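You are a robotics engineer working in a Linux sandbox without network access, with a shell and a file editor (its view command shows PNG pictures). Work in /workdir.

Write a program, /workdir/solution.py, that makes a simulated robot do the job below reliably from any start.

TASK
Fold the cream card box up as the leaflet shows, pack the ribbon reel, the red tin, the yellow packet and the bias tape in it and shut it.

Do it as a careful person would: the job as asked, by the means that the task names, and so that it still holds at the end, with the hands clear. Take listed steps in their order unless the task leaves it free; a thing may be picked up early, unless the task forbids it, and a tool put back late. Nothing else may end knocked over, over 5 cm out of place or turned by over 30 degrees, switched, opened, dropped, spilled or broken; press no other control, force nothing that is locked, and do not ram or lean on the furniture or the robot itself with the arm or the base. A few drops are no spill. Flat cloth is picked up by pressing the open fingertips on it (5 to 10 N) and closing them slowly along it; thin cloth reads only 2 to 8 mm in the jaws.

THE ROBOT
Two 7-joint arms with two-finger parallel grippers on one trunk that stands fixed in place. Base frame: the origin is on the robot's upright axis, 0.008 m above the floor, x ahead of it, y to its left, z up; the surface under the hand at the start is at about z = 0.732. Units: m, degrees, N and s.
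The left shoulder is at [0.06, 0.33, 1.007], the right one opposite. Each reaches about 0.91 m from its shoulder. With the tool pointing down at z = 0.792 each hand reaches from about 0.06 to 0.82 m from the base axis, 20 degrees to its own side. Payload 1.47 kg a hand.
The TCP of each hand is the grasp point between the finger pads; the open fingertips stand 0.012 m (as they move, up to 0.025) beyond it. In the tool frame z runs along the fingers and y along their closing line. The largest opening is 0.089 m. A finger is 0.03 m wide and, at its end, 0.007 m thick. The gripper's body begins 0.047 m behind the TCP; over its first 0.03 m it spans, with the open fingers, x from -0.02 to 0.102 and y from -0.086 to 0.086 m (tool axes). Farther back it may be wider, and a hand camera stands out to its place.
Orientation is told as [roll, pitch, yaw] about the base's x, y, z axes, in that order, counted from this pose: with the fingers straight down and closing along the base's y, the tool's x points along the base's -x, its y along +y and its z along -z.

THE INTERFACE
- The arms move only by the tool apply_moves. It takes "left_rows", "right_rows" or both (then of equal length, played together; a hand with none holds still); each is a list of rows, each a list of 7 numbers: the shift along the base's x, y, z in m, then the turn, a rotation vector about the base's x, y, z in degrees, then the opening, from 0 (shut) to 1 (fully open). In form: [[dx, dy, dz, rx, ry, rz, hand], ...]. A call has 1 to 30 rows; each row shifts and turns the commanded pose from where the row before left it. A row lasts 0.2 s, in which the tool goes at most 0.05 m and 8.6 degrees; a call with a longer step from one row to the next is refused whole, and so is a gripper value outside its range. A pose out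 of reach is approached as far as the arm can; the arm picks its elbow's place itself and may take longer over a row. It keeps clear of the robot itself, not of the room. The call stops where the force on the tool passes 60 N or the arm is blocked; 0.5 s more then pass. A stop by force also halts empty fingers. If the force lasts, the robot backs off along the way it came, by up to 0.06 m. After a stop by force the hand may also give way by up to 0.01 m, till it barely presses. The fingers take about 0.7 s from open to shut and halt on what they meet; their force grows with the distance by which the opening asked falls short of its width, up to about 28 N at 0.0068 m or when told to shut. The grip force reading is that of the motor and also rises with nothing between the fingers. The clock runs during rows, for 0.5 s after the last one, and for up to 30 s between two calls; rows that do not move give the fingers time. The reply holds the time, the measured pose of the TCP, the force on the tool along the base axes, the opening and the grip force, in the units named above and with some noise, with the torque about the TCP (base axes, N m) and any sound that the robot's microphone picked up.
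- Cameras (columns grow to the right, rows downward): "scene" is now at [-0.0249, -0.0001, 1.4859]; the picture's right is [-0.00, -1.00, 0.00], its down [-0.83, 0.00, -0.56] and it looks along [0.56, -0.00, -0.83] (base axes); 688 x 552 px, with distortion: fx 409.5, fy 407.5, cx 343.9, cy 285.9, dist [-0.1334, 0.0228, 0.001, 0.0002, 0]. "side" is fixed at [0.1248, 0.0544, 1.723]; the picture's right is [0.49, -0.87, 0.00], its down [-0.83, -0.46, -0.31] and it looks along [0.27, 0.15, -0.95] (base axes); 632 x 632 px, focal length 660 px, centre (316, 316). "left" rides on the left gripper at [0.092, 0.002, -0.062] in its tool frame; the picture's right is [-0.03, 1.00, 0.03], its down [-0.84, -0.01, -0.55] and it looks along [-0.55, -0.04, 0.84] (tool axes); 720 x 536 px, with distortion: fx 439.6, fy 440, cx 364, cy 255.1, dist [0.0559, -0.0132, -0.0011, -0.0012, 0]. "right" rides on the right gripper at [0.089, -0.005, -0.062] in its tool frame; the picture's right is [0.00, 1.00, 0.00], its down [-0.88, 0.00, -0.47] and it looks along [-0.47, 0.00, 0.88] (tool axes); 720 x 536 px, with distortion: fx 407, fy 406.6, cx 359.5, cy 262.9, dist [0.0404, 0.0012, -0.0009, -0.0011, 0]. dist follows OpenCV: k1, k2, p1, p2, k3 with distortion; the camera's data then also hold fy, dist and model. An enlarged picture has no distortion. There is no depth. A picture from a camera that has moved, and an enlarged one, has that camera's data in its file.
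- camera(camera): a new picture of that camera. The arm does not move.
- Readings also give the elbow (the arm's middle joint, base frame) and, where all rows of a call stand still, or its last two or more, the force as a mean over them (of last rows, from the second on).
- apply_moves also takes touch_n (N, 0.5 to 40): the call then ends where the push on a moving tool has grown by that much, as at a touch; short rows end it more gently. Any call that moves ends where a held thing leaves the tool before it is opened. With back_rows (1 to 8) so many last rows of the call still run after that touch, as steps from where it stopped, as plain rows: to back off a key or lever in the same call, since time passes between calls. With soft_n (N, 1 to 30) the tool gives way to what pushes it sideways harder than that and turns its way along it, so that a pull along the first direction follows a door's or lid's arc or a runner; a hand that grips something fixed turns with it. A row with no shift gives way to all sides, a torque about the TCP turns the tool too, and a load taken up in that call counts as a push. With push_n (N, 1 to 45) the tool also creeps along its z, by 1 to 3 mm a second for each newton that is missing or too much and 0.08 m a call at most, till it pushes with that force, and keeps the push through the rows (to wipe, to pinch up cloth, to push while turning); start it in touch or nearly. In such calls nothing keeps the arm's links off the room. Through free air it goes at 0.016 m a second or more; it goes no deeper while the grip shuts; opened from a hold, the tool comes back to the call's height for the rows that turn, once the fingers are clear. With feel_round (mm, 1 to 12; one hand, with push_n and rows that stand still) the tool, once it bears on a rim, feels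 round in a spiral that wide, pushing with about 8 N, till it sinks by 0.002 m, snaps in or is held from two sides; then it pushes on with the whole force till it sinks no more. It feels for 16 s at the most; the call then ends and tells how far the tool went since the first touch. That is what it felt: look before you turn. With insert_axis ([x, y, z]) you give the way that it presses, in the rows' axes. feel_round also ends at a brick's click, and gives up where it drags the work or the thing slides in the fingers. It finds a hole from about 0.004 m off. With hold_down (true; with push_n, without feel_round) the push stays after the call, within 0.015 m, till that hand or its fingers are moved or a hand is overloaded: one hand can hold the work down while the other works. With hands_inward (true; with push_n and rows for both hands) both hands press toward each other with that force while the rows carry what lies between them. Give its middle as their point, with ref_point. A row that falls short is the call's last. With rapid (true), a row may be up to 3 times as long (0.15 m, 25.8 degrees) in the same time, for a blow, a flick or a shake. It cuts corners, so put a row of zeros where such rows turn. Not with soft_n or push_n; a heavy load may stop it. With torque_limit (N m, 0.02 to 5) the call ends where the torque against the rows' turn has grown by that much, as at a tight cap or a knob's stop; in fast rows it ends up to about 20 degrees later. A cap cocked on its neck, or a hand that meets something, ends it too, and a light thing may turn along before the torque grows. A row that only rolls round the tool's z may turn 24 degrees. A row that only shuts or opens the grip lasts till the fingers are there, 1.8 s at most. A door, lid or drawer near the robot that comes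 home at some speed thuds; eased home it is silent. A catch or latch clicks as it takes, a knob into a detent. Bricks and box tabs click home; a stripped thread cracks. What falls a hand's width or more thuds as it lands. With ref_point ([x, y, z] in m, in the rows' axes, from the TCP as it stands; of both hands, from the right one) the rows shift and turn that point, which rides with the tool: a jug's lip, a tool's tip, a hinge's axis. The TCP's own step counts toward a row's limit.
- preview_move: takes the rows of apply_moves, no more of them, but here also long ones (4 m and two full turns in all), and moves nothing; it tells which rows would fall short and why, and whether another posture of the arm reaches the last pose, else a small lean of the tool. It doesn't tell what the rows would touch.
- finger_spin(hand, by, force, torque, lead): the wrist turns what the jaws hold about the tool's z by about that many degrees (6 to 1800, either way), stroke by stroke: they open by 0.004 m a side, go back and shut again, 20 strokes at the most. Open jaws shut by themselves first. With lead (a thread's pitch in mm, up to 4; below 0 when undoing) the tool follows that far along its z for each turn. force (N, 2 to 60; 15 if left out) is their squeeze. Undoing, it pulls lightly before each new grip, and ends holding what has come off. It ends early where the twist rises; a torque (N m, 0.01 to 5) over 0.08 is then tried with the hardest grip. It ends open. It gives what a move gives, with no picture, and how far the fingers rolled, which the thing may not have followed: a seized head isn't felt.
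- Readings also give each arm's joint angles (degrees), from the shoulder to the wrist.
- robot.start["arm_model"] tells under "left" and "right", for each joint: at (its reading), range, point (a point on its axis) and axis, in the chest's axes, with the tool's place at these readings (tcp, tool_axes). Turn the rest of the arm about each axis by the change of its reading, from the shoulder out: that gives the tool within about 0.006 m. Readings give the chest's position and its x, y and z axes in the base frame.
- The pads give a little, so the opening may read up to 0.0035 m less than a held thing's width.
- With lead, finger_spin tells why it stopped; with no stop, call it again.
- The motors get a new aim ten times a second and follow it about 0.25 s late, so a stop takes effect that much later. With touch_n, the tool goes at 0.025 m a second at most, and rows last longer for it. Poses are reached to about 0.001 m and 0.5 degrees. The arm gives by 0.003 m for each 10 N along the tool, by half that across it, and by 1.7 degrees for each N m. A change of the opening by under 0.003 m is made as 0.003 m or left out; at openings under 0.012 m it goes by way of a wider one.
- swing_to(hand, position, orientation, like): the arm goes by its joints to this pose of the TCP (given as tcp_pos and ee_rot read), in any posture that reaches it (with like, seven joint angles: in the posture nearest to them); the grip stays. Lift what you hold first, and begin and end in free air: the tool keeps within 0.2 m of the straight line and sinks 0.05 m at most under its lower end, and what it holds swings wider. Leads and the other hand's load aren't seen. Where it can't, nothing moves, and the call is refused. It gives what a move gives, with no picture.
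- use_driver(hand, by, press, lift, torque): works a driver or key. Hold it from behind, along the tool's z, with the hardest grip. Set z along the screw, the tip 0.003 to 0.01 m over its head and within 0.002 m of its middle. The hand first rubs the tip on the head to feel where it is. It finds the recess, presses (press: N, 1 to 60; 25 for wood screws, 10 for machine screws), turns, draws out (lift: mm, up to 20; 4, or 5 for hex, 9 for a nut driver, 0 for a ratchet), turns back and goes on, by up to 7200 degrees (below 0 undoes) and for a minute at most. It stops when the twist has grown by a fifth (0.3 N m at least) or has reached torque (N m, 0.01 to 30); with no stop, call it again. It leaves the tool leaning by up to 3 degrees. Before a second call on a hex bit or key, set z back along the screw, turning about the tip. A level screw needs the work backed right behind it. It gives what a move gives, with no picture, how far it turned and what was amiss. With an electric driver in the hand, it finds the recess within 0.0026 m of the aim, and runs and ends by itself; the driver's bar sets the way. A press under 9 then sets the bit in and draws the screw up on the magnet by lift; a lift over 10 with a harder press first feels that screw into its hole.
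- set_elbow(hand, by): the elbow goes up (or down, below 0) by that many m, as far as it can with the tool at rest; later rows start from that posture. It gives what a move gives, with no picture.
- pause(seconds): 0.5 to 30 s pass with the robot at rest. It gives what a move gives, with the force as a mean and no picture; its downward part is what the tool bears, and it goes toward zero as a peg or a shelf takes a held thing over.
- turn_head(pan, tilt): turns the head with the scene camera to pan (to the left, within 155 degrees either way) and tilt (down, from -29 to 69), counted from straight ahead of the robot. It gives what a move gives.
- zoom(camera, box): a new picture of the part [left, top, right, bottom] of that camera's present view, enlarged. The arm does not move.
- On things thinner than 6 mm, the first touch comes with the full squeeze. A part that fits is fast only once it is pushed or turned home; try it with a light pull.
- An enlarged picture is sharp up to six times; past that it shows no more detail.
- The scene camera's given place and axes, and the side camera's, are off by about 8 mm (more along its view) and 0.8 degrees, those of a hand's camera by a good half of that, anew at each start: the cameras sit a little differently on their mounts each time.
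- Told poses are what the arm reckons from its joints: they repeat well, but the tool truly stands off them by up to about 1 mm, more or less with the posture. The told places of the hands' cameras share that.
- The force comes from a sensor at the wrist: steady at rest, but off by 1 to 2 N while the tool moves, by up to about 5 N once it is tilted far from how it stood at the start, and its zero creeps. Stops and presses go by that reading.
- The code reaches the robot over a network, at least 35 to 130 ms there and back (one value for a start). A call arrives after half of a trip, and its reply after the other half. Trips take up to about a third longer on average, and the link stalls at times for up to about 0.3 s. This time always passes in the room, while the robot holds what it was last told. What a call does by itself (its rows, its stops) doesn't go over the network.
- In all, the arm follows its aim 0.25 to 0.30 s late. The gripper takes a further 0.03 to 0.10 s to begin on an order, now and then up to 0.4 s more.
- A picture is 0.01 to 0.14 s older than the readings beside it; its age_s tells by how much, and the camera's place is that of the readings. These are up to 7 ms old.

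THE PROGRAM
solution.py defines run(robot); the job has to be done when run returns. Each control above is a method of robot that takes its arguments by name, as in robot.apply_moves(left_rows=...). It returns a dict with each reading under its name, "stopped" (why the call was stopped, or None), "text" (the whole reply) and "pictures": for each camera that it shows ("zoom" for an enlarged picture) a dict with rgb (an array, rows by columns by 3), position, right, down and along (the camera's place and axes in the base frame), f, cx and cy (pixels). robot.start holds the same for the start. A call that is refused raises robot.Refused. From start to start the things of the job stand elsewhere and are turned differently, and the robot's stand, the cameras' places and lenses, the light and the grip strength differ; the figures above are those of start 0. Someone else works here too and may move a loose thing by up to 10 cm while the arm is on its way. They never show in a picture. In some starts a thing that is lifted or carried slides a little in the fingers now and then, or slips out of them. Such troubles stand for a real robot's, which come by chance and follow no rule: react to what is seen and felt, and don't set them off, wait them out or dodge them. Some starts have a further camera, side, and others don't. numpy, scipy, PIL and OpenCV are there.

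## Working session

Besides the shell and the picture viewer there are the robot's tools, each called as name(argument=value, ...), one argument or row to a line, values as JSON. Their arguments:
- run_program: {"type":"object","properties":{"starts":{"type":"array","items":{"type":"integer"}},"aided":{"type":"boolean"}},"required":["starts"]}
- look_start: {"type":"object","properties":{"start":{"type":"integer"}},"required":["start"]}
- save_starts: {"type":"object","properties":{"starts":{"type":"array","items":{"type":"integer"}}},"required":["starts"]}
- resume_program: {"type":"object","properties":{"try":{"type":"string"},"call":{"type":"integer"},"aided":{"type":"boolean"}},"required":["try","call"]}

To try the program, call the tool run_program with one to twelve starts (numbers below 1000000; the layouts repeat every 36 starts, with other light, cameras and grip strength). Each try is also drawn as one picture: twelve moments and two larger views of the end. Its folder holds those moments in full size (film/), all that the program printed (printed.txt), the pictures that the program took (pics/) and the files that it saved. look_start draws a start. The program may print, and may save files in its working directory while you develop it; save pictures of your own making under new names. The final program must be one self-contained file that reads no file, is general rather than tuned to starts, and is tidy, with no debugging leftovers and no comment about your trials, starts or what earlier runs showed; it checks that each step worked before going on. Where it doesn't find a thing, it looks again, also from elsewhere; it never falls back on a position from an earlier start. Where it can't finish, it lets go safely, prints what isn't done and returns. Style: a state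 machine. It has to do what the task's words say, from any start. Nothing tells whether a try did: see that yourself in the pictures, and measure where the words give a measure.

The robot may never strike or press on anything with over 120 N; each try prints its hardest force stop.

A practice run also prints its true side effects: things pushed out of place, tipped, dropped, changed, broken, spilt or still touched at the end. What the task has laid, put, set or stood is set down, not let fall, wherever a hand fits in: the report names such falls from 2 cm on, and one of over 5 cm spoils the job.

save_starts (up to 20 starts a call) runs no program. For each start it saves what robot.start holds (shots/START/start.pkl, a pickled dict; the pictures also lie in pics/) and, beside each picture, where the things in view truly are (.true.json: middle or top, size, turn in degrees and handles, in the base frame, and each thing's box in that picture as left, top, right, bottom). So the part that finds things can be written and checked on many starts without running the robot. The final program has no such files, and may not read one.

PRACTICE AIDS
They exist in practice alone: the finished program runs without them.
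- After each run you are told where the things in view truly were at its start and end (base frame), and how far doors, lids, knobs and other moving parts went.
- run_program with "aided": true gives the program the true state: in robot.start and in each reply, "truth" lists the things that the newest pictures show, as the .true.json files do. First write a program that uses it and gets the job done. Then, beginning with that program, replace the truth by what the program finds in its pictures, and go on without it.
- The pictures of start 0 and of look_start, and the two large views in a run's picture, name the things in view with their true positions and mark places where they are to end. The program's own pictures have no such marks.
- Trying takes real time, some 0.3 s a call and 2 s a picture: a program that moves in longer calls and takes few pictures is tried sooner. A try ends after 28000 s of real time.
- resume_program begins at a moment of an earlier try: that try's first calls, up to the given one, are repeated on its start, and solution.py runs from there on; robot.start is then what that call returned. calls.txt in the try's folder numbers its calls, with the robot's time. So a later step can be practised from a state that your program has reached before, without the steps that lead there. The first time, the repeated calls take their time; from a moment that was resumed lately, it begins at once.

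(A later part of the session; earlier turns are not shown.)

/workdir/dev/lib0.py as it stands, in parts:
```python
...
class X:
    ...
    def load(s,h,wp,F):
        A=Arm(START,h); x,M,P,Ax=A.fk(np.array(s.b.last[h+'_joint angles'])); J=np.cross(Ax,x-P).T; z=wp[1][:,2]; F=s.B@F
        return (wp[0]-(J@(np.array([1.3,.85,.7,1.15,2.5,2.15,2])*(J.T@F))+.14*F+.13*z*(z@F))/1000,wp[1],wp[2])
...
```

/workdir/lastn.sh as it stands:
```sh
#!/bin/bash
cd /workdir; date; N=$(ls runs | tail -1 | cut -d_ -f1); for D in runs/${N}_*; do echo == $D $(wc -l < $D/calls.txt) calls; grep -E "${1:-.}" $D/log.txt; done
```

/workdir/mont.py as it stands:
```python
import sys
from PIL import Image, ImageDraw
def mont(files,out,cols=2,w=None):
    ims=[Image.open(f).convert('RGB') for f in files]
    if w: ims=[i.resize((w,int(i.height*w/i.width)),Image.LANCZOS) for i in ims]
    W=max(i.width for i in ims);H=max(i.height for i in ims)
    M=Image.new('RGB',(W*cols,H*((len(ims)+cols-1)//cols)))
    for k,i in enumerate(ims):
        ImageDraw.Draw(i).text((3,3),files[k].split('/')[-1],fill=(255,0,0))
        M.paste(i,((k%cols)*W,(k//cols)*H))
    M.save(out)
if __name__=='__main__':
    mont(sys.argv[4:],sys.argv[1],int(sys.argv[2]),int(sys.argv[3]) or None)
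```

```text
truly, parts that move: cream card box left front ear turns from 90 (shut) to 0 (open) degrees: -0 at the start, -0 to -0 on the way, -0 at the end; cream card box left side turns from 90 (shut) to 0 (open) degrees: -0 at the start, -0 to -0 on the way, 0 at the end; cream card box front wall turns from 90 (shut) to 0 (open) degrees: -0 at the start, -0 to -0 on the way, -0 at the end; cream card box wall top turns from 90 (shut) to 0 (open) degrees: -0 at the start, -0 to -0 on the way, 0 at the end; cream card box inner wall turns from 90 (shut) to 0 (open) degrees: -0 at the start, -0 to -0 on the way, 0 at the end; cream card box left back ear turns from 90 (shut) to 0 (open) degrees: 0 at the start, 0 to 0 on the way, 0 at the end; cream card box back wall turns from 90 (shut) to 0 (open) degrees: -0 at the start, -0 to -0 on the way, 0 at the end; cream card box right front ear turns from 90 (shut) to 0 (open) degrees: -0 at the start, -0 to -0 on the way, -0 at the end

start 13: the program ran to its end; ended at 43 s after 23 calls; force stops 0; side effects: none; picture: runs/054_start13/film.png
truly, at the start (base frame, m): cream card box middle [0.578, 0.169, 0.751], turned 0.0 degrees; ribbon reel middle [0.514, -0.053, 0.759], turned 133.0 degrees; cream card box inside top [0.578, 0.17, 0.752], turned 0.0 degrees; red tin middle [0.542, -0.157, 0.758], turned -121.0 degrees; yellow packet middle [0.651, -0.151, 0.757], turned 148.0 degrees; bias tape middle [0.764, -0.071, 0.758], turned -150.0 degrees; cream card box left side middle [0.465, 0.168, 0.751], turned to -0.0 degrees (shut 90.0, open 0.0); cream card box left back ear middle [0.464, 0.276, 0.751], turned to 0.0 degrees (shut 90.0, open 0.0); cream card box left front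 ear middle [0.465, 0.061, 0.751], turned to -0.0 degrees (shut 90.0, open 0.0); cream card box back wall middle [0.577, 0.277, 0.751], turned to -0.0 degrees (shut 90.0, open 0.0); cream card box front wall middle [0.578, 0.06, 0.751], turned to -0.0 degrees (shut 90.0, open 0.0); cream card box wall top middle [0.578, 0.031, 0.751], turned to -0.0 degrees (shut 90.0, open 0.0); cream card box left lid wing middle [0.474, 0.383, 0.751], turned to 0.0 degrees (shut 90.0, open 0.0); cream card box inner wall middle [0.579, 0.001, 0.751], turned to -0.0 degrees (shut 90.0, open 0.0); cream card box lid middle [0.577, 0.38, 0.751], turned to 0.0 degrees (shut 90.0, open 0.0); cream card box right side middle [0.691, 0.169, 0.751], turned to -0.0 degrees (shut 90.0, open 0.0)
truly, at the end (base frame, m): cream card box middle [0.578, 0.169, 0.751], turned 0.0 degrees; ribbon reel middle [0.514, -0.053, 0.759], turned 133.0 degrees; cream card box inside top [0.578, 0.17, 0.752], turned 0.0 degrees; red tin middle [0.542, -0.157, 0.758], turned -121.0 degrees; yellow packet middle [0.651, -0.151, 0.757], turned 148.0 degrees; bias tape middle [0.764, -0.071, 0.758], turned -150.0 degrees; cream card box inner wall middle [0.579, 0.001, 0.751], turned to 0.0 degrees (shut 90.0, open 0.0); cream card box right front ear middle [0.691, 0.062, 0.751], turned to -0.0 degrees (shut 90.0, open 0.0); cream card box wall top middle [0.578, 0.031, 0.751], turned to 0.0 degrees (shut 90.0, open 0.0); cream card box front wall middle [0.578, 0.06, 0.751], turned to -0.0 degrees (shut 90.0, open 0.0); cream card box left front ear middle [0.465, 0.061, 0.751], turned to -0.0 degrees (shut 90.0, open 0.0); cream card box right side middle [0.691, 0.169, 0.751], turned to 0.0 degrees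 (shut 90.0, open 0.0); leaflet middle [0.971, 0.054, 0.882], turned -107.0 degrees; cream card box left lid wing middle [0.474, 0.383, 0.751], turned to 0.0 degrees (shut 90.0, open 0.0); cream card box left side middle [0.465, 0.168, 0.751], turned to 0.0 degrees (shut 90.0, open 0.0); cream card box left back ear middle [0.464, 0.276, 0.751], turned to 0.0 degrees (shut 90.0, open 0.0)
truly, parts that move: cream card box left side turns from 90 (shut) to 0 (open) degrees: -0 at the start, -0 to -0 on the way, 0 at the end; cream card box left back ear turns from 90 (shut) to 0 (open) degrees: 0 at the start, 0 to 0 on the way, 0 at the end; cream card box left front ear turns from 90 (shut) to 0 (open) degrees: -0 at the start, -0 to -0 on the way, -0 at the end; cream card box back wall turns from 90 (shut) to 0 (open) degrees: -0 at the start, -0 to -0 on the way, 0 at the end; cream card box front wall turns from 90 (shut) to 0 (open) degrees: -0 at the start, -0 to -0 on the way, -0 at the end; cream card box wall top turns from 90 (shut) to 0 (open) degrees: -0 at the start, -0 to -0 on the way, 0 at the end; cream card box left lid wing turns from 90 (shut) to 0 (open) degrees: 0 at the start, 0 to 0 on the way, 0 at the end; cream card box inner wall turns from 90 (shut) to 0 (open) degrees: -0 at the start, -0 to -0 on the way, 0 at the end

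start 21: the program ran to its end; ended at 43 s after 23 calls; force stops 0; side effects: none; picture: runs/054_start21/film.png
truly, at the start (base frame, m): cream card box middle [0.576, 0.167, 0.738], turned 8.0 degrees; ribbon reel middle [0.377, -0.109, 0.746], turned -82.0 degrees; cream card box inside top [0.576, 0.168, 0.74], turned 8.0 degrees; red tin middle [0.591, -0.174, 0.745], turned -18.0 degrees; yellow packet middle [0.375, 0.031, 0.744], turned -92.0 degrees; bias tape middle [0.446, -0.031, 0.746], turned 94.0 degrees; cream card box left side middle [0.464, 0.152, 0.738], turned to -0.0 degrees (shut 90.0, open 0.0); cream card box left back ear middle [0.45, 0.258, 0.738], turned to 0.0 degrees (shut 90.0, open 0.0); cream card box left front ear middle [0.478, 0.045, 0.738], turned to -0.0 degrees (shut 90.0, open 0.0); cream card box back wall middle [0.562, 0.274, 0.738], turned to -0.0 degrees (shut 90.0, open 0.0); cream card box left lid wing middle [0.446, 0.366, 0.738], turned to 0.0 degrees (shut 90.0, open 0.0); cream card box front wall middle [0.591, 0.059, 0.738], turned to -0.0 degrees (shut 90.0, open 0.0); cream card box lid middle [0.548, 0.376, 0.738], turned to -0.0 degrees (shut 90.0, open 0.0); cream card box wall top middle [0.595, 0.03, 0.738], turned to -0.0 degrees (shut 90.0, open 0.0); cream card box inner wall middle [0.598, 0.0, 0.738], turned to -0.0 degrees (shut 90.0, open 0.0); cream card box right side middle [0.688, 0.182, 0.738], turned to -0.0 degrees (shut 90.0, open 0.0)
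truly, at the end (base frame, m): cream card box middle [0.577, 0.167, 0.738], turned 8.0 degrees; ribbon reel middle [0.377, -0.109, 0.746], turned -82.0 degrees; cream card box inside top [0.577, 0.168, 0.74], turned 8.0 degrees; red tin middle [0.591, -0.174, 0.745], turned -18.0 degrees; yellow packet middle [0.375, 0.031, 0.744], turned -92.0 degrees; bias tape middle [0.446, -0.031, 0.746], turned 94.0 degrees; cream card box left front ear middle [0.479, 0.045, 0.738], turned to 0.0 degrees (shut 90.0, open 0.0); cream card box inner wall middle [0.599, 0.0, 0.738], turned to -0.0 degrees (shut 90.0, open 0.0); cream card box wall top middle [0.595, 0.03, 0.738], turned to -0.0 degrees (shut 90.0, open 0.0); cream card box front wall middle [0.591, 0.059, 0.738], turned to 0.0 degrees (shut 90.0, open 0.0); cream card box left side middle [0.465, 0.151, 0.738], turned to 0.0 degrees (shut 90.0, open 0.0); cream card box right front ear middle [0.703, 0.075, 0.738], turned to 0.0 degrees (shut 90.0, open 0.0); cream card box left back ear middle [0.45, 0.258, 0.738], turned to 0.0 degrees (shut 90.0, open 0.0); cream card box right side middle [0.689, 0.182, 0.738], turned to 0.0 degrees (shut 90.0, open 0.0); cream card box back wall middle [0.562, 0.274, 0.738], turned to 0.0 degrees (shut 90.0, open 0.0); cream card box left lid wing middle [0.447, 0.366, 0.738], turned to -0.0 degrees (shut 90.0, open 0.0)
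truly, parts that move: cream card box left side turns from 90 (shut) to 0 (open) degrees: -0 at the start, -0 to -0 on the way, 0 at the end; cream card box left back ear turns from 90 (shut) to 0 (open) degrees: 0 at the start, 0 to 0 on the way, 0 at the end; cream card box left front ear turns from 90 (shut) to 0 (open) degrees: -0 at the start, -0 to -0 on the way, 0 at the end; cream card box back wall turns from 90 (shut) to 0 (open) degrees: -0 at the start, -0 to -0 on the way, 0 at the end; cream card box left lid wing turns from 90 (shut) to 0 (open) degrees: 0 at the start, 0 to 0 on the way, -0 at the end; cream card box front wall turns from 90 (shut) to 0 (open) degrees: -0 at the start, -0 to -0 on the way, 0 at the end; cream card box lid turns from 90 (shut) to 0 (open) degrees: -0 at the start, -0 to -0 on the way, -0 at the end; cream card box wall top turns from 90 (shut) to 0 (open) degrees: -0 at the start, -0 to -0 on the way, -0 at the end

start 27: the program ran to its end; ended at 42 s after 23 calls; force stops 0; side effects: none; picture: runs/054_start27/film.png
truly, at the start (base frame, m): cream card box middle [0.526, 0.139, 0.747], turned -79.0 degrees; ribbon reel middle [0.297, -0.032, 0.756], turned -136.0 degrees; cream card box inside top [0.527, 0.139, 0.749], turned -79.0 degrees; red tin middle [0.526, -0.181, 0.755], turned 161.0 degrees; yellow packet middle [0.474, -0.099, 0.755], turned -106.0 degrees; bias tape middle [0.375, -0.055, 0.755], turned -168.0 degrees; cream card box left front ear middle [0.398, 0.229, 0.747], turned to -0.0 degrees (shut 90.0, open 0.0); cream card box front wall middle [0.42, 0.118, 0.747], turned to -0.0 degrees (shut 90.0, open 0.0); cream card box wall top middle [0.39, 0.112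, 0.747], turned to -0.0 degrees (shut 90.0, open 0.0); cream card box left side middle [0.504, 0.25, 0.747], turned to -0.0 degrees (shut 90.0, open 0.0); cream card box inner wall middle [0.361, 0.106, 0.747], turned to -0.0 degrees (shut 90.0, open 0.0); cream card box right front ear middle [0.442, 0.007, 0.747], turned to -0.0 degrees (shut 90.0, open 0.0); cream card box left back ear middle [0.609, 0.27, 0.747], turned to 0.0 degrees (shut 90.0, open 0.0); cream card box right side middle [0.548, 0.028, 0.747], turned to -0.0 degrees (shut 90.0, open 0.0); cream card box back wall middle [0.632, 0.16, 0.747], turned to -0.0 degrees (shut 90.0, open 0.0); leaflet middle [0.831, -0.112, 0.878], turned -122.0 degrees
truly, at the end (base frame, m): cream card box middle [0.526, 0.139, 0.747], turned -79.0 degrees; ribbon reel middle [0.297, -0.032, 0.756], turned -136.0 degrees; cream card box inside top [0.528, 0.139, 0.749], turned -79.0 degrees; red tin middle [0.526, -0.181, 0.755], turned 161.0 degrees; yellow packet middle [0.474, -0.099, 0.755], turned -106.0 degrees; bias tape middle [0.375, -0.055, 0.755], turned -168.0 degrees; cream card box right front ear middle [0.442, 0.007, 0.747], turned to 0.0 degrees (shut 90.0, open 0.0); cream card box inner wall middle [0.361, 0.106, 0.747], turned to -0.0 degrees (shut 90.0, open 0.0); cream card box wall top middle [0.39, 0.112, 0.747], turned to -0.0 degrees (shut 90.0, open 0.0); cream card box front wall middle [0.42, 0.117, 0.747], turned to 0.0 degrees (shut 90.0, open 0.0); cream card box right side middle [0.548, 0.028, 0.747], turned to 0.0 degrees (shut 90.0, open 0.0); cream card box left front ear middle [0.398, 0.228, 0.747], turned to 0.0 degrees (shut 90.0, open 0.0); cream card box right back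 ear middle [0.653, 0.049, 0.747], turned to 0.0 degrees (shut 90.0, open 0.0); cream card box left side middle [0.504, 0.25, 0.747], turned to 0.0 degrees (shut 90.0, open 0.0); cream card box back wall middle [0.632, 0.16, 0.747], turned to -0.0 degrees (shut 90.0, open 0.0); cream card box left back ear middle [0.609, 0.27, 0.747], turned to 0.0 degrees (shut 90.0, open 0.0)
truly, parts that move: cream card box left front ear turns from 90 (shut) to 0 (open) degrees: -0 at the start, -0 to -0 on the way, 0 at the end; cream card box front wall turns from 90 (shut) to 0 (open) degrees: -0 at the start, -0 to -0 on the way, 0 at the end; cream card box wall top turns from 90 (shut) to 0 (open) degrees: -0 at the start, -0 to -0 on the way, -0 at the end; cream card box left side turns from 90 (shut) to 0 (open) degrees: -0 at the start, -0 to -0 on the way, 0 at the end; cream card box inner wall turns from 90 (shut) to 0 (open) degrees: -0 at the start, -0 to -0 on the way, -0 at the end; cream card box right front ear turns from 90 (shut) to 0 (open) degrees: -0 at the start, -0 to -0 on the way, 0 at the end; cream card box left back ear turns from 90 (shut) to 0 (open) degrees: 0 at the start, 0 to 0 on the way, 0 at the end; cream card box right side turns from 90 (shut) to 0 (open) degrees: -0 at the start, -0 to -0 on the way, 0 at the end

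start 33: the program ran to its end; ended at 44 s after 23 calls; force stops 0; side effects: none; picture: runs/054_start33/film.png
truly, at the start (base frame, m): cream card box middle [0.653, 0.178, 0.734], turned -24.0 degrees; ribbon reel middle [0.5, 0.004, 0.742], turned 54.0 degrees; cream card box inside top [0.654, 0.18, 0.735], turned -24.0 degrees; red tin middle [0.431, 0.065, 0.741], turned 66.0 degrees; yellow packet middle [0.413, -0.068, 0.74], turned -68.0 degrees; bias tape middle [0.624, -0.162, 0.741], turned 37.0 degrees; cream card box left front ear middle [0.506, 0.125, 0.734], turned to -0.0 degrees (shut 90.0, open 0.0); cream card box left side middle [0.55, 0.224, 0.734], turned to -0.0 degrees (shut 90.0, open 0.0); cream card box inner wall middle [0.586, 0.025, 0.734], turned to -0.0 degrees (shut 90.0, open 0.0); cream card box left back ear middle [0.593, 0.322, 0.734], turned to 0.0 degrees (shut 90.0, open 0.0); cream card box wall top middle [0.598, 0.052, 0.734], turned to -0.0 degrees (shut 90.0, open 0.0); cream card box front wall middle [0.61, 0.079, 0.734], turned to -0.0 degrees (shut 90.0, open 0.0); cream card box back wall middle [0.697, 0.277, 0.734], turned to -0.0 degrees (shut 90.0, open 0.0); cream card box right front ear middle [0.713, 0.034, 0.734], turned to -0.0 degrees (shut 90.0, open 0.0); cream card box left lid wing middle [0.646, 0.416, 0.734], turned to 0.0 degrees (shut 90.0, open 0.0)
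truly, at the end (base frame, m): cream card box middle [0.654, 0.178, 0.734], turned -24.0 degrees; ribbon reel middle [0.5, 0.004, 0.742], turned 54.0 degrees; cream card box inside top [0.655, 0.18, 0.735], turned -24.0 degrees; red tin middle [0.431, 0.065, 0.741], turned 66.0 degrees; yellow packet middle [0.413, -0.068, 0.74], turned -68.0 degrees; bias tape middle [0.624, -0.162, 0.741], turned 37.0 degrees; cream card box inner wall middle [0.586, 0.025, 0.734], turned to -0.0 degrees (shut 90.0, open 0.0); cream card box right front ear middle [0.714, 0.034, 0.734], turned to 0.0 degrees (shut 90.0, open 0.0); cream card box wall top middle [0.598, 0.052, 0.734], turned to -0.0 degrees (shut 90.0, open 0.0); cream card box front wall middle [0.61, 0.079, 0.734], turned to 0.0 degrees (shut 90.0, open 0.0); leaflet middle [0.897, -0.133, 0.865], turned -137.0 degrees; cream card box left front ear middle [0.507, 0.125, 0.734], turned to 0.0 degrees (shut 90.0, open 0.0); cream card box right side middle [0.757, 0.133, 0.734], turned to 0.0 degrees (shut 90.0, open 0.0); cream card box left side middle [0.55, 0.224, 0.734], turned to 0.0 degrees (shut 90.0, open 0.0); cream card box right back ear middle [0.801, 0.231, 0.734], turned to 0.0 degrees (shut 90.0, open 0.0); cream card box left back ear middle [0.594, 0.322, 0.734], turned to 0.0 degrees (shut 90.0, open 0.0)
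truly, parts that move: cream card box left front ear turns from 90 (shut) to 0 (open) degrees: -0 at the start, -0 to -0 on the way, 0 at the end; cream card box left side turns from 90 (shut) to 0 (open) degrees: -0 at the start, -0 to -0 on the way, 0 at the end; cream card box inner wall turns from 90 (shut) to 0 (open) degrees: -0 at the start, -0 to -0 on the way, -0 at the end; cream card box left back ear turns from 90 (shut) to 0 (open) degrees: 0 at the start, 0 to 0 on the way, 0 at the end; cream card box wall top turns from 90 (shut) to 0 (open) degrees: -0 at the start, -0 to -0 on the way, -0 at the end; cream card box front wall turns from 90 (shut) to 0 (open) degrees: -0 at the start, -0 to -0 on the way, 0 at the end; cream card box back wall turns from 90 (shut) to 0 (open) degrees: -0 at the start, -0 to -0 on the way, -0 at the end; cream card box right front ear turns from 90 (shut) to 0 (open) degrees: -0 at the start, -0 to -0 on the way, 0 at the end

start 4: the program ran to its end; ended at 40 s after 23 calls; force stops 0; side effects: none; picture: runs/054_start4/film.png
truly, at the start (base frame, m): cream card box middle [0.502, -0.019, 0.733], turned 2.0 degrees; ribbon reel middle [0.605, -0.275, 0.741], turned -10.0 degrees; cream card box inside top [0.502, -0.017, 0.734], turned 2.0 degrees; red tin middle [0.314, -0.262, 0.741], turned 177.0 degrees; yellow packet middle [0.453, -0.263, 0.739], turned -9.0 degrees; bias tape middle [0.384, -0.227, 0.74], turned -83.0 degrees; cream card box back wall middle [0.499, 0.089, 0.733], turned to -0.0 degrees (shut 90.0, open 0.0); cream card box left back ear middle [0.386, 0.085, 0.733], turned to 0.0 degrees (shut 90.0, open 0.0); cream card box left side middle [0.389, -0.022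, 0.733], turned to -0.0 degrees (shut 90.0, open 0.0); cream card box lid middle [0.496, 0.192, 0.733], turned to 0.0 degrees (shut 90.0, open 0.0); cream card box right back ear middle [0.612, 0.092, 0.733], turned to 0.0 degrees (shut 90.0, open 0.0); cream card box left lid wing middle [0.393, 0.193, 0.733], turned to 0.0 degrees (shut 90.0, open 0.0); cream card box right side middle [0.615, -0.016, 0.733], turned to -0.0 degrees (shut 90.0, open 0.0); cream card box front wall middle [0.505, -0.127, 0.733], turned to -0.0 degrees (shut 90.0, open 0.0); cream card box left front ear middle [0.392, -0.13, 0.733], turned to -0.0 degrees (shut 90.0, open 0.0); cream card box wall top middle [0.506, -0.157, 0.733], turned to -0.0 degrees (shut 90.0, open 0.0)
truly, at the end (base frame, m): cream card box middle [0.502, -0.019, 0.733], turned 2.0 degrees; ribbon reel middle [0.605, -0.275, 0.741], turned -10.0 degrees; cream card box inside top [0.502, -0.017, 0.734], turned 2.0 degrees; red tin middle [0.314, -0.262, 0.741], turned 177.0 degrees; yellow packet middle [0.453, -0.263, 0.739], turned -9.0 degrees; bias tape middle [0.384, -0.227, 0.74], turned -83.0 degrees; cream card box left front ear middle [0.392, -0.13, 0.733], turned to 0.0 degrees (shut 90.0, open 0.0); cream card box inner wall middle [0.507, -0.187, 0.733], turned to -0.0 degrees (shut 90.0, open 0.0); cream card box wall top middle [0.506, -0.157, 0.733], turned to -0.0 degrees (shut 90.0, open 0.0); cream card box front wall middle [0.505, -0.127, 0.733], turned to 0.0 degrees (shut 90.0, open 0.0); cream card box left side middle [0.389, -0.022, 0.733], turned to 0.0 degrees (shut 90.0, open 0.0); cream card box right front ear middle [0.618, -0.123, 0.733], turned to 0.0 degrees (shut 90.0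, open 0.0); cream card box left back ear middle [0.386, 0.085, 0.733], turned to 0.0 degrees (shut 90.0, open 0.0); cream card box right side middle [0.615, -0.016, 0.733], turned to 0.0 degrees (shut 90.0, open 0.0); cream card box back wall middle [0.499, 0.089, 0.733], turned to 0.0 degrees (shut 90.0, open 0.0); cream card box lid flap middle [0.493, 0.29, 0.733], turned to 0.0 degrees (shut 90.0, open 0.0)
truly, parts that move: cream card box back wall turns from 90 (shut) to 0 (open) degrees: -0 at the start, -0 to -0 on the way, 0 at the end; cream card box left back ear turns from 90 (shut) to 0 (open) degrees: 0 at the start, 0 to 0 on the way, 0 at the end; cream card box left side turns from 90 (shut) to 0 (open) degrees: -0 at the start, -0 to -0 on the way, 0 at the end; cream card box lid turns from 90 (shut) to 0 (open) degrees: 0 at the start, 0 to 0 on the way, -0 at the end; cream card box right back ear turns from 90 (shut) to 0 (open) degrees: 0 at the start, 0 to 0 on the way, 0 at the end; cream card box left lid wing turns from 90 (shut) to 0 (open) degrees: 0 at the start, 0 to 0 on the way, 0 at the end; cream card box right side turns from 90 (shut) to 0 (open) degrees: -0 at the start, -0 to -0 on the way, 0 at the end; cream card box front wall turns from 90 (shut) to 0 (open) degrees: -0 at the start, -0 to -0 on the way, 0 at the end

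start 10: the program ran to its end; ended at 43 s after 23 calls; force stops 0; side effects: none; picture: runs/054_start10/film.png
truly, at the start (base frame, m): cream card box middle [0.545, 0.136, 0.747], turned 18.0 degrees; ribbon reel middle [0.525, -0.153, 0.756], turned -79.0 degrees; cream card box inside top [0.545, 0.137, 0.748], turned 18.0 degrees; red tin middle [0.72, -0.007, 0.754], turned 127.0 degrees; yellow packet middle [0.461, -0.083, 0.754], turned 128.0 degrees; bias tape middle [0.592, -0.175, 0.755], turned -145.0 degrees; cream card box left side middle [0.438, 0.1, 0.747], turned to -0.0 degrees (shut 90.0, open 0.0); cream card box left back ear middle [0.404, 0.202, 0.747], turned to 0.0 degrees (shut 90.0, open 0.0); cream card box left front ear middle [0.472, -0.002, 0.747], turned to -0.0 degrees (shut 90.0, open 0.0); cream card box inner wall middle [0.598, -0.023, 0.747], turned to -0.0 degrees (shut 90.0, open 0.0); cream card box back wall middle [0.511, 0.238, 0.747], turned to -0.0 degrees (shut 90.0, open 0.0); cream card box wall top middle [0.589, 0.005, 0.747], turned to -0.0 degrees (shut 90.0, open 0.0); cream card box left lid wing middle [0.381, 0.307, 0.747], turned to 0.0 degrees (shut 90.0, open 0.0); cream card box front wall middle [0.58, 0.033, 0.747], turned to -0.0 degrees (shut 90.0, open 0.0); cream card box lid middle [0.479, 0.336, 0.747], turned to 0.0 degrees (shut 90.0, open 0.0); cream card box right side middle [0.653, 0.171, 0.747], turned to -0.0 degrees (shut 90.0, open 0.0)
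truly, at the end (base frame, m): cream card box middle [0.546, 0.136, 0.747], turned 18.0 degrees; ribbon reel middle [0.525, -0.153, 0.756], turned -79.0 degrees; cream card box inside top [0.545, 0.137, 0.748], turned 18.0 degrees; red tin middle [0.72, -0.007, 0.754], turned 127.0 degrees; yellow packet middle [0.461, -0.083, 0.754], turned 128.0 degrees; bias tape middle [0.592, -0.175, 0.755], turned -145.0 degrees; cream card box inner wall middle [0.599, -0.023, 0.747], turned to -0.0 degrees (shut 90.0, open 0.0); cream card box wall top middle [0.589, 0.004, 0.747], turned to -0.0 degrees (shut 90.0, open 0.0); cream card box front wall middle [0.58, 0.033, 0.747], turned to -0.0 degrees (shut 90.0, open 0.0); cream card box left front ear middle [0.472, -0.002, 0.747], turned to -0.0 degrees (shut 90.0, open 0.0); cream card box right front ear middle [0.687, 0.069, 0.747], turned to -0.0 degrees (shut 90.0, open 0.0); cream card box lid flap middle [0.448, 0.429, 0.747], turned to 0.0 degrees (shut 90.0, open 0.0); cream card box left side middle [0.438, 0.1, 0.747], turned to 0.0 degrees (shut 90.0, open 0.0); cream card box left lid wing middle [0.381, 0.307, 0.747], turned to 0.0 degrees (shut 90.0, open 0.0); cream card box lid middle [0.479, 0.336, 0.747], turned to -0.0 degrees (shut 90.0, open 0.0); cream card box right side middle [0.653, 0.171, 0.747], turned to 0.0 degrees (shut 90.0, open 0.0)
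truly, parts that move: cream card box left side turns from 90 (shut) to 0 (open) degrees: -0 at the start, -0 to -0 on the way, 0 at the end; cream card box left back ear turns from 90 (shut) to 0 (open) degrees: 0 at the start, 0 to 0 on the way, 0 at the end; cream card box left front ear turns from 90 (shut) to 0 (open) degrees: -0 at the start, -0 to -0 on the way, -0 at the end; cream card box inner wall turns from 90 (shut) to 0 (open) degrees: -0 at the start, -0 to -0 on the way, -0 at the end; cream card box back wall turns from 90 (shut) to 0 (open) degrees: -0 at the start, -0 to -0 on the way, 0 at the end; cream card box wall top turns from 90 (shut) to 0 (open) degrees: -0 at the start, -0 to -0 on the way, -0 at the end; cream card box left lid wing turns from 90 (shut) to 0 (open) degrees: 0 at the start, 0 to 0 on the way, 0 at the end; cream card box front wall turns from 90 (shut) to 0 (open) degrees: -0 at the start, -0 to -0 on the way, -0 at the end

start 16: the program ran to its end; ended at 42 s after 23 calls; force stops 0; side effects: none; picture: runs/054_start16/film.png
truly, at the start (base frame, m): cream card box middle [0.6, 0.146, 0.744], turned -1.0 degrees; ribbon reel middle [0.738, -0.099, 0.752], turned -32.0 degrees; cream card box inside top [0.6, 0.147, 0.745], turned -1.0 degrees; red tin middle [0.524, -0.112, 0.751], turned 117.0 degrees; yellow packet middle [0.632, -0.101, 0.75], turned -152.0 degrees; bias tape middle [0.817, -0.009, 0.752], turned -76.0 degrees; cream card box left side middle [0.487, 0.148, 0.744], turned to -0.0 degrees (shut 90.0, open 0.0); cream card box left front ear middle [0.484, 0.041, 0.744], turned to -0.0 degrees (shut 90.0, open 0.0); cream card box inner wall middle [0.596, -0.022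, 0.744], turned to -0.0 degrees (shut 90.0, open 0.0); cream card box left back ear middle [0.489, 0.256, 0.744], turned to 0.0 degrees (shut 90.0, open 0.0); cream card box wall top middle [0.597, 0.008, 0.744], turned to -0.0 degrees (shut 90.0, open 0.0); cream card box front wall middle [0.597, 0.037, 0.744], turned to -0.0 degrees (shut 90.0, open 0.0); cream card box back wall middle [0.602, 0.254, 0.744], turned to -0.0 degrees (shut 90.0, open 0.0); cream card box right front ear middle [0.71, 0.035, 0.744], turned to -0.0 degrees (shut 90.0, open 0.0); cream card box left lid wing middle [0.502, 0.363, 0.744], turned to 0.0 degrees (shut 90.0, open 0.0); cream card box lid middle [0.605, 0.357, 0.744], turned to 0.0 degrees (shut 90.0, open 0.0)
truly, at the end (base frame, m): cream card box middle [0.6, 0.146, 0.744], turned -1.0 degrees; ribbon reel middle [0.738, -0.099, 0.752], turned -32.0 degrees; cream card box inside top [0.6, 0.147, 0.745], turned -1.0 degrees; red tin middle [0.524, -0.112, 0.751], turned 117.0 degrees; yellow packet middle [0.632, -0.101, 0.75], turned -152.0 degrees; bias tape middle [0.817, -0.009, 0.752], turned -76.0 degrees; cream card box inner wall middle [0.596, -0.022, 0.744], turned to -0.0 degrees (shut 90.0, open 0.0); cream card box wall top middle [0.597, 0.008, 0.744], turned to -0.0 degrees (shut 90.0, open 0.0); cream card box right front ear middle [0.71, 0.035, 0.744], turned to 0.0 degrees (shut 90.0, open 0.0); cream card box front wall middle [0.597, 0.037, 0.744], turned to 0.0 degrees (shut 90.0, open 0.0); cream card box left front ear middle [0.484, 0.041, 0.744], turned to 0.0 degrees (shut 90.0, open 0.0); cream card box right side middle [0.713, 0.143, 0.744], turned to 0.0 degrees (shut 90.0, open 0.0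); cream card box left side middle [0.487, 0.148, 0.744], turned to 0.0 degrees (shut 90.0, open 0.0); cream card box right back ear middle [0.715, 0.25, 0.744], turned to 0.0 degrees (shut 90.0, open 0.0); cream card box back wall middle [0.602, 0.254, 0.744], turned to 0.0 degrees (shut 90.0, open 0.0); cream card box left lid wing middle [0.503, 0.363, 0.744], turned to -0.0 degrees (shut 90.0, open 0.0)
truly, parts that move: cream card box left side turns from 90 (shut) to 0 (open) degrees: -0 at the start, -0 to -0 on the way, 0 at the end; cream card box left front ear turns from 90 (shut) to 0 (open) degrees: -0 at the start, -0 to -0 on the way, 0 at the end; cream card box inner wall turns from 90 (shut) to 0 (open) degrees: -0 at the start, -0 to -0 on the way, -0 at the end; cream card box left back ear turns from 90 (shut) to 0 (open) degrees: 0 at the start, 0 to 0 on the way, 0 at the end; cream card box wall top turns from 90 (shut) to 0 (open) degrees: -0 at the start, -0 to -0 on the way, -0 at the end; cream card box front wall turns from 90 (shut) to 0 (open) degrees: -0 at the start, -0 to -0 on the way, 0 at the end; cream card box back wall turns from 90 (shut) to 0 (open) degrees: -0 at the start, -0 to -0 on the way, 0 at the end; cream card box right front ear turns from 90 (shut) to 0 (open) degrees: -0 at the start, -0 to -0 on the way, 0 at the end
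```

```bash
cd /workdir && ./lastn.sh | cut -c1-170; python3 mont.py m.png 4 480 $(ls runs/054*/pics/003_scene.png)
```

```text
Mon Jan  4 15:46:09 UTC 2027
== runs/054_start10 23 calls
z0 0.745 0.7456788741823394
== runs/054_start12 23 calls
z0 0.731 0.7312788741823393
== runs/054_start13 23 calls
z0 0.749 0.7490788741823393
== runs/054_start16 23 calls
z0 0.742 0.7424788741823394
== runs/054_start17 23 calls
z0 0.732 0.7323788741823394
== runs/054_start21 23 calls
z0 0.737 0.7370788741823393
== runs/054_start27 23 calls
z0 0.746 0.7459788741823393
== runs/054_start33 23 calls
z0 0.732 0.7320788741823393
== runs/054_start4 23 calls
z0 0.731 0.7312788741823393
== runs/054_start9 23 calls
z0 0.737 0.7373788741823393ls: cannot access 'runs/054*/pics/003_scene.png': No such file or directory
Traceback (most recent call last):
  File "/workdir/mont.py", line 13, in <module>
    mont(sys.argv[4:],sys.argv[1],int(sys.argv[2]),int(sys.argv[3]) or None)
    ~~~~^^^^^^^^^^^^^^^^^^^^^^^^^^^^^^^^^^^^^^^^^^^^^^^^^^^^^^^^^^^^^^^^^^^^
  File "/workdir/mont.py", line 6, in mont
    W=max(i.width for i in ims);H=max(i.height for i in ims)
ValueError: max() iterable argument is empty
```

```bash
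cd /workdir; python3 - <<'E'
import pickle,glob,cv2,numpy as np
R=[]
for s in (9,12,17,33):
    D=pickle.load(open(f'runs/054_start{s}/D.pkl','rb'))
    R.append(np.hstack([cv2.resize(D[k]['rgb'],(380,290),interpolation=cv2.INTER_AREA) for k in('scene','l1','l2','r1','bias tape')]))
print({k:(v if k!='rgb' else v.shape) for k,v in D['zoom'].items()}); print(D['scene'].keys()); print([t for t in D['truth'] if t['name']=='leaflet'])
cv2.imwrite('m.png',np.vstack(R)[...,::-1])
E
```

```text
{'position': array([-2.1700e-02,  1.0000e-04,  1.4897e+00]), 'right': array([ 4.e-04, -1.e+00,  0.e+00]), 'down': array([-7.993e-01, -4.000e-04, -6.009e-01]), 'along': array([ 6.009e-01,  2.000e-04, -7.993e-01]), 'f': 806.1, 'cx': 494.2, 'cy': 345.1, 'age_s': 0.035, 'rgb': (548, 688, 3)}
dict_keys(['position', 'right', 'down', 'along', 'f', 'cx', 'cy', 'fy', 'dist', 'model', 'age_s', 'rgb'])
[]
```

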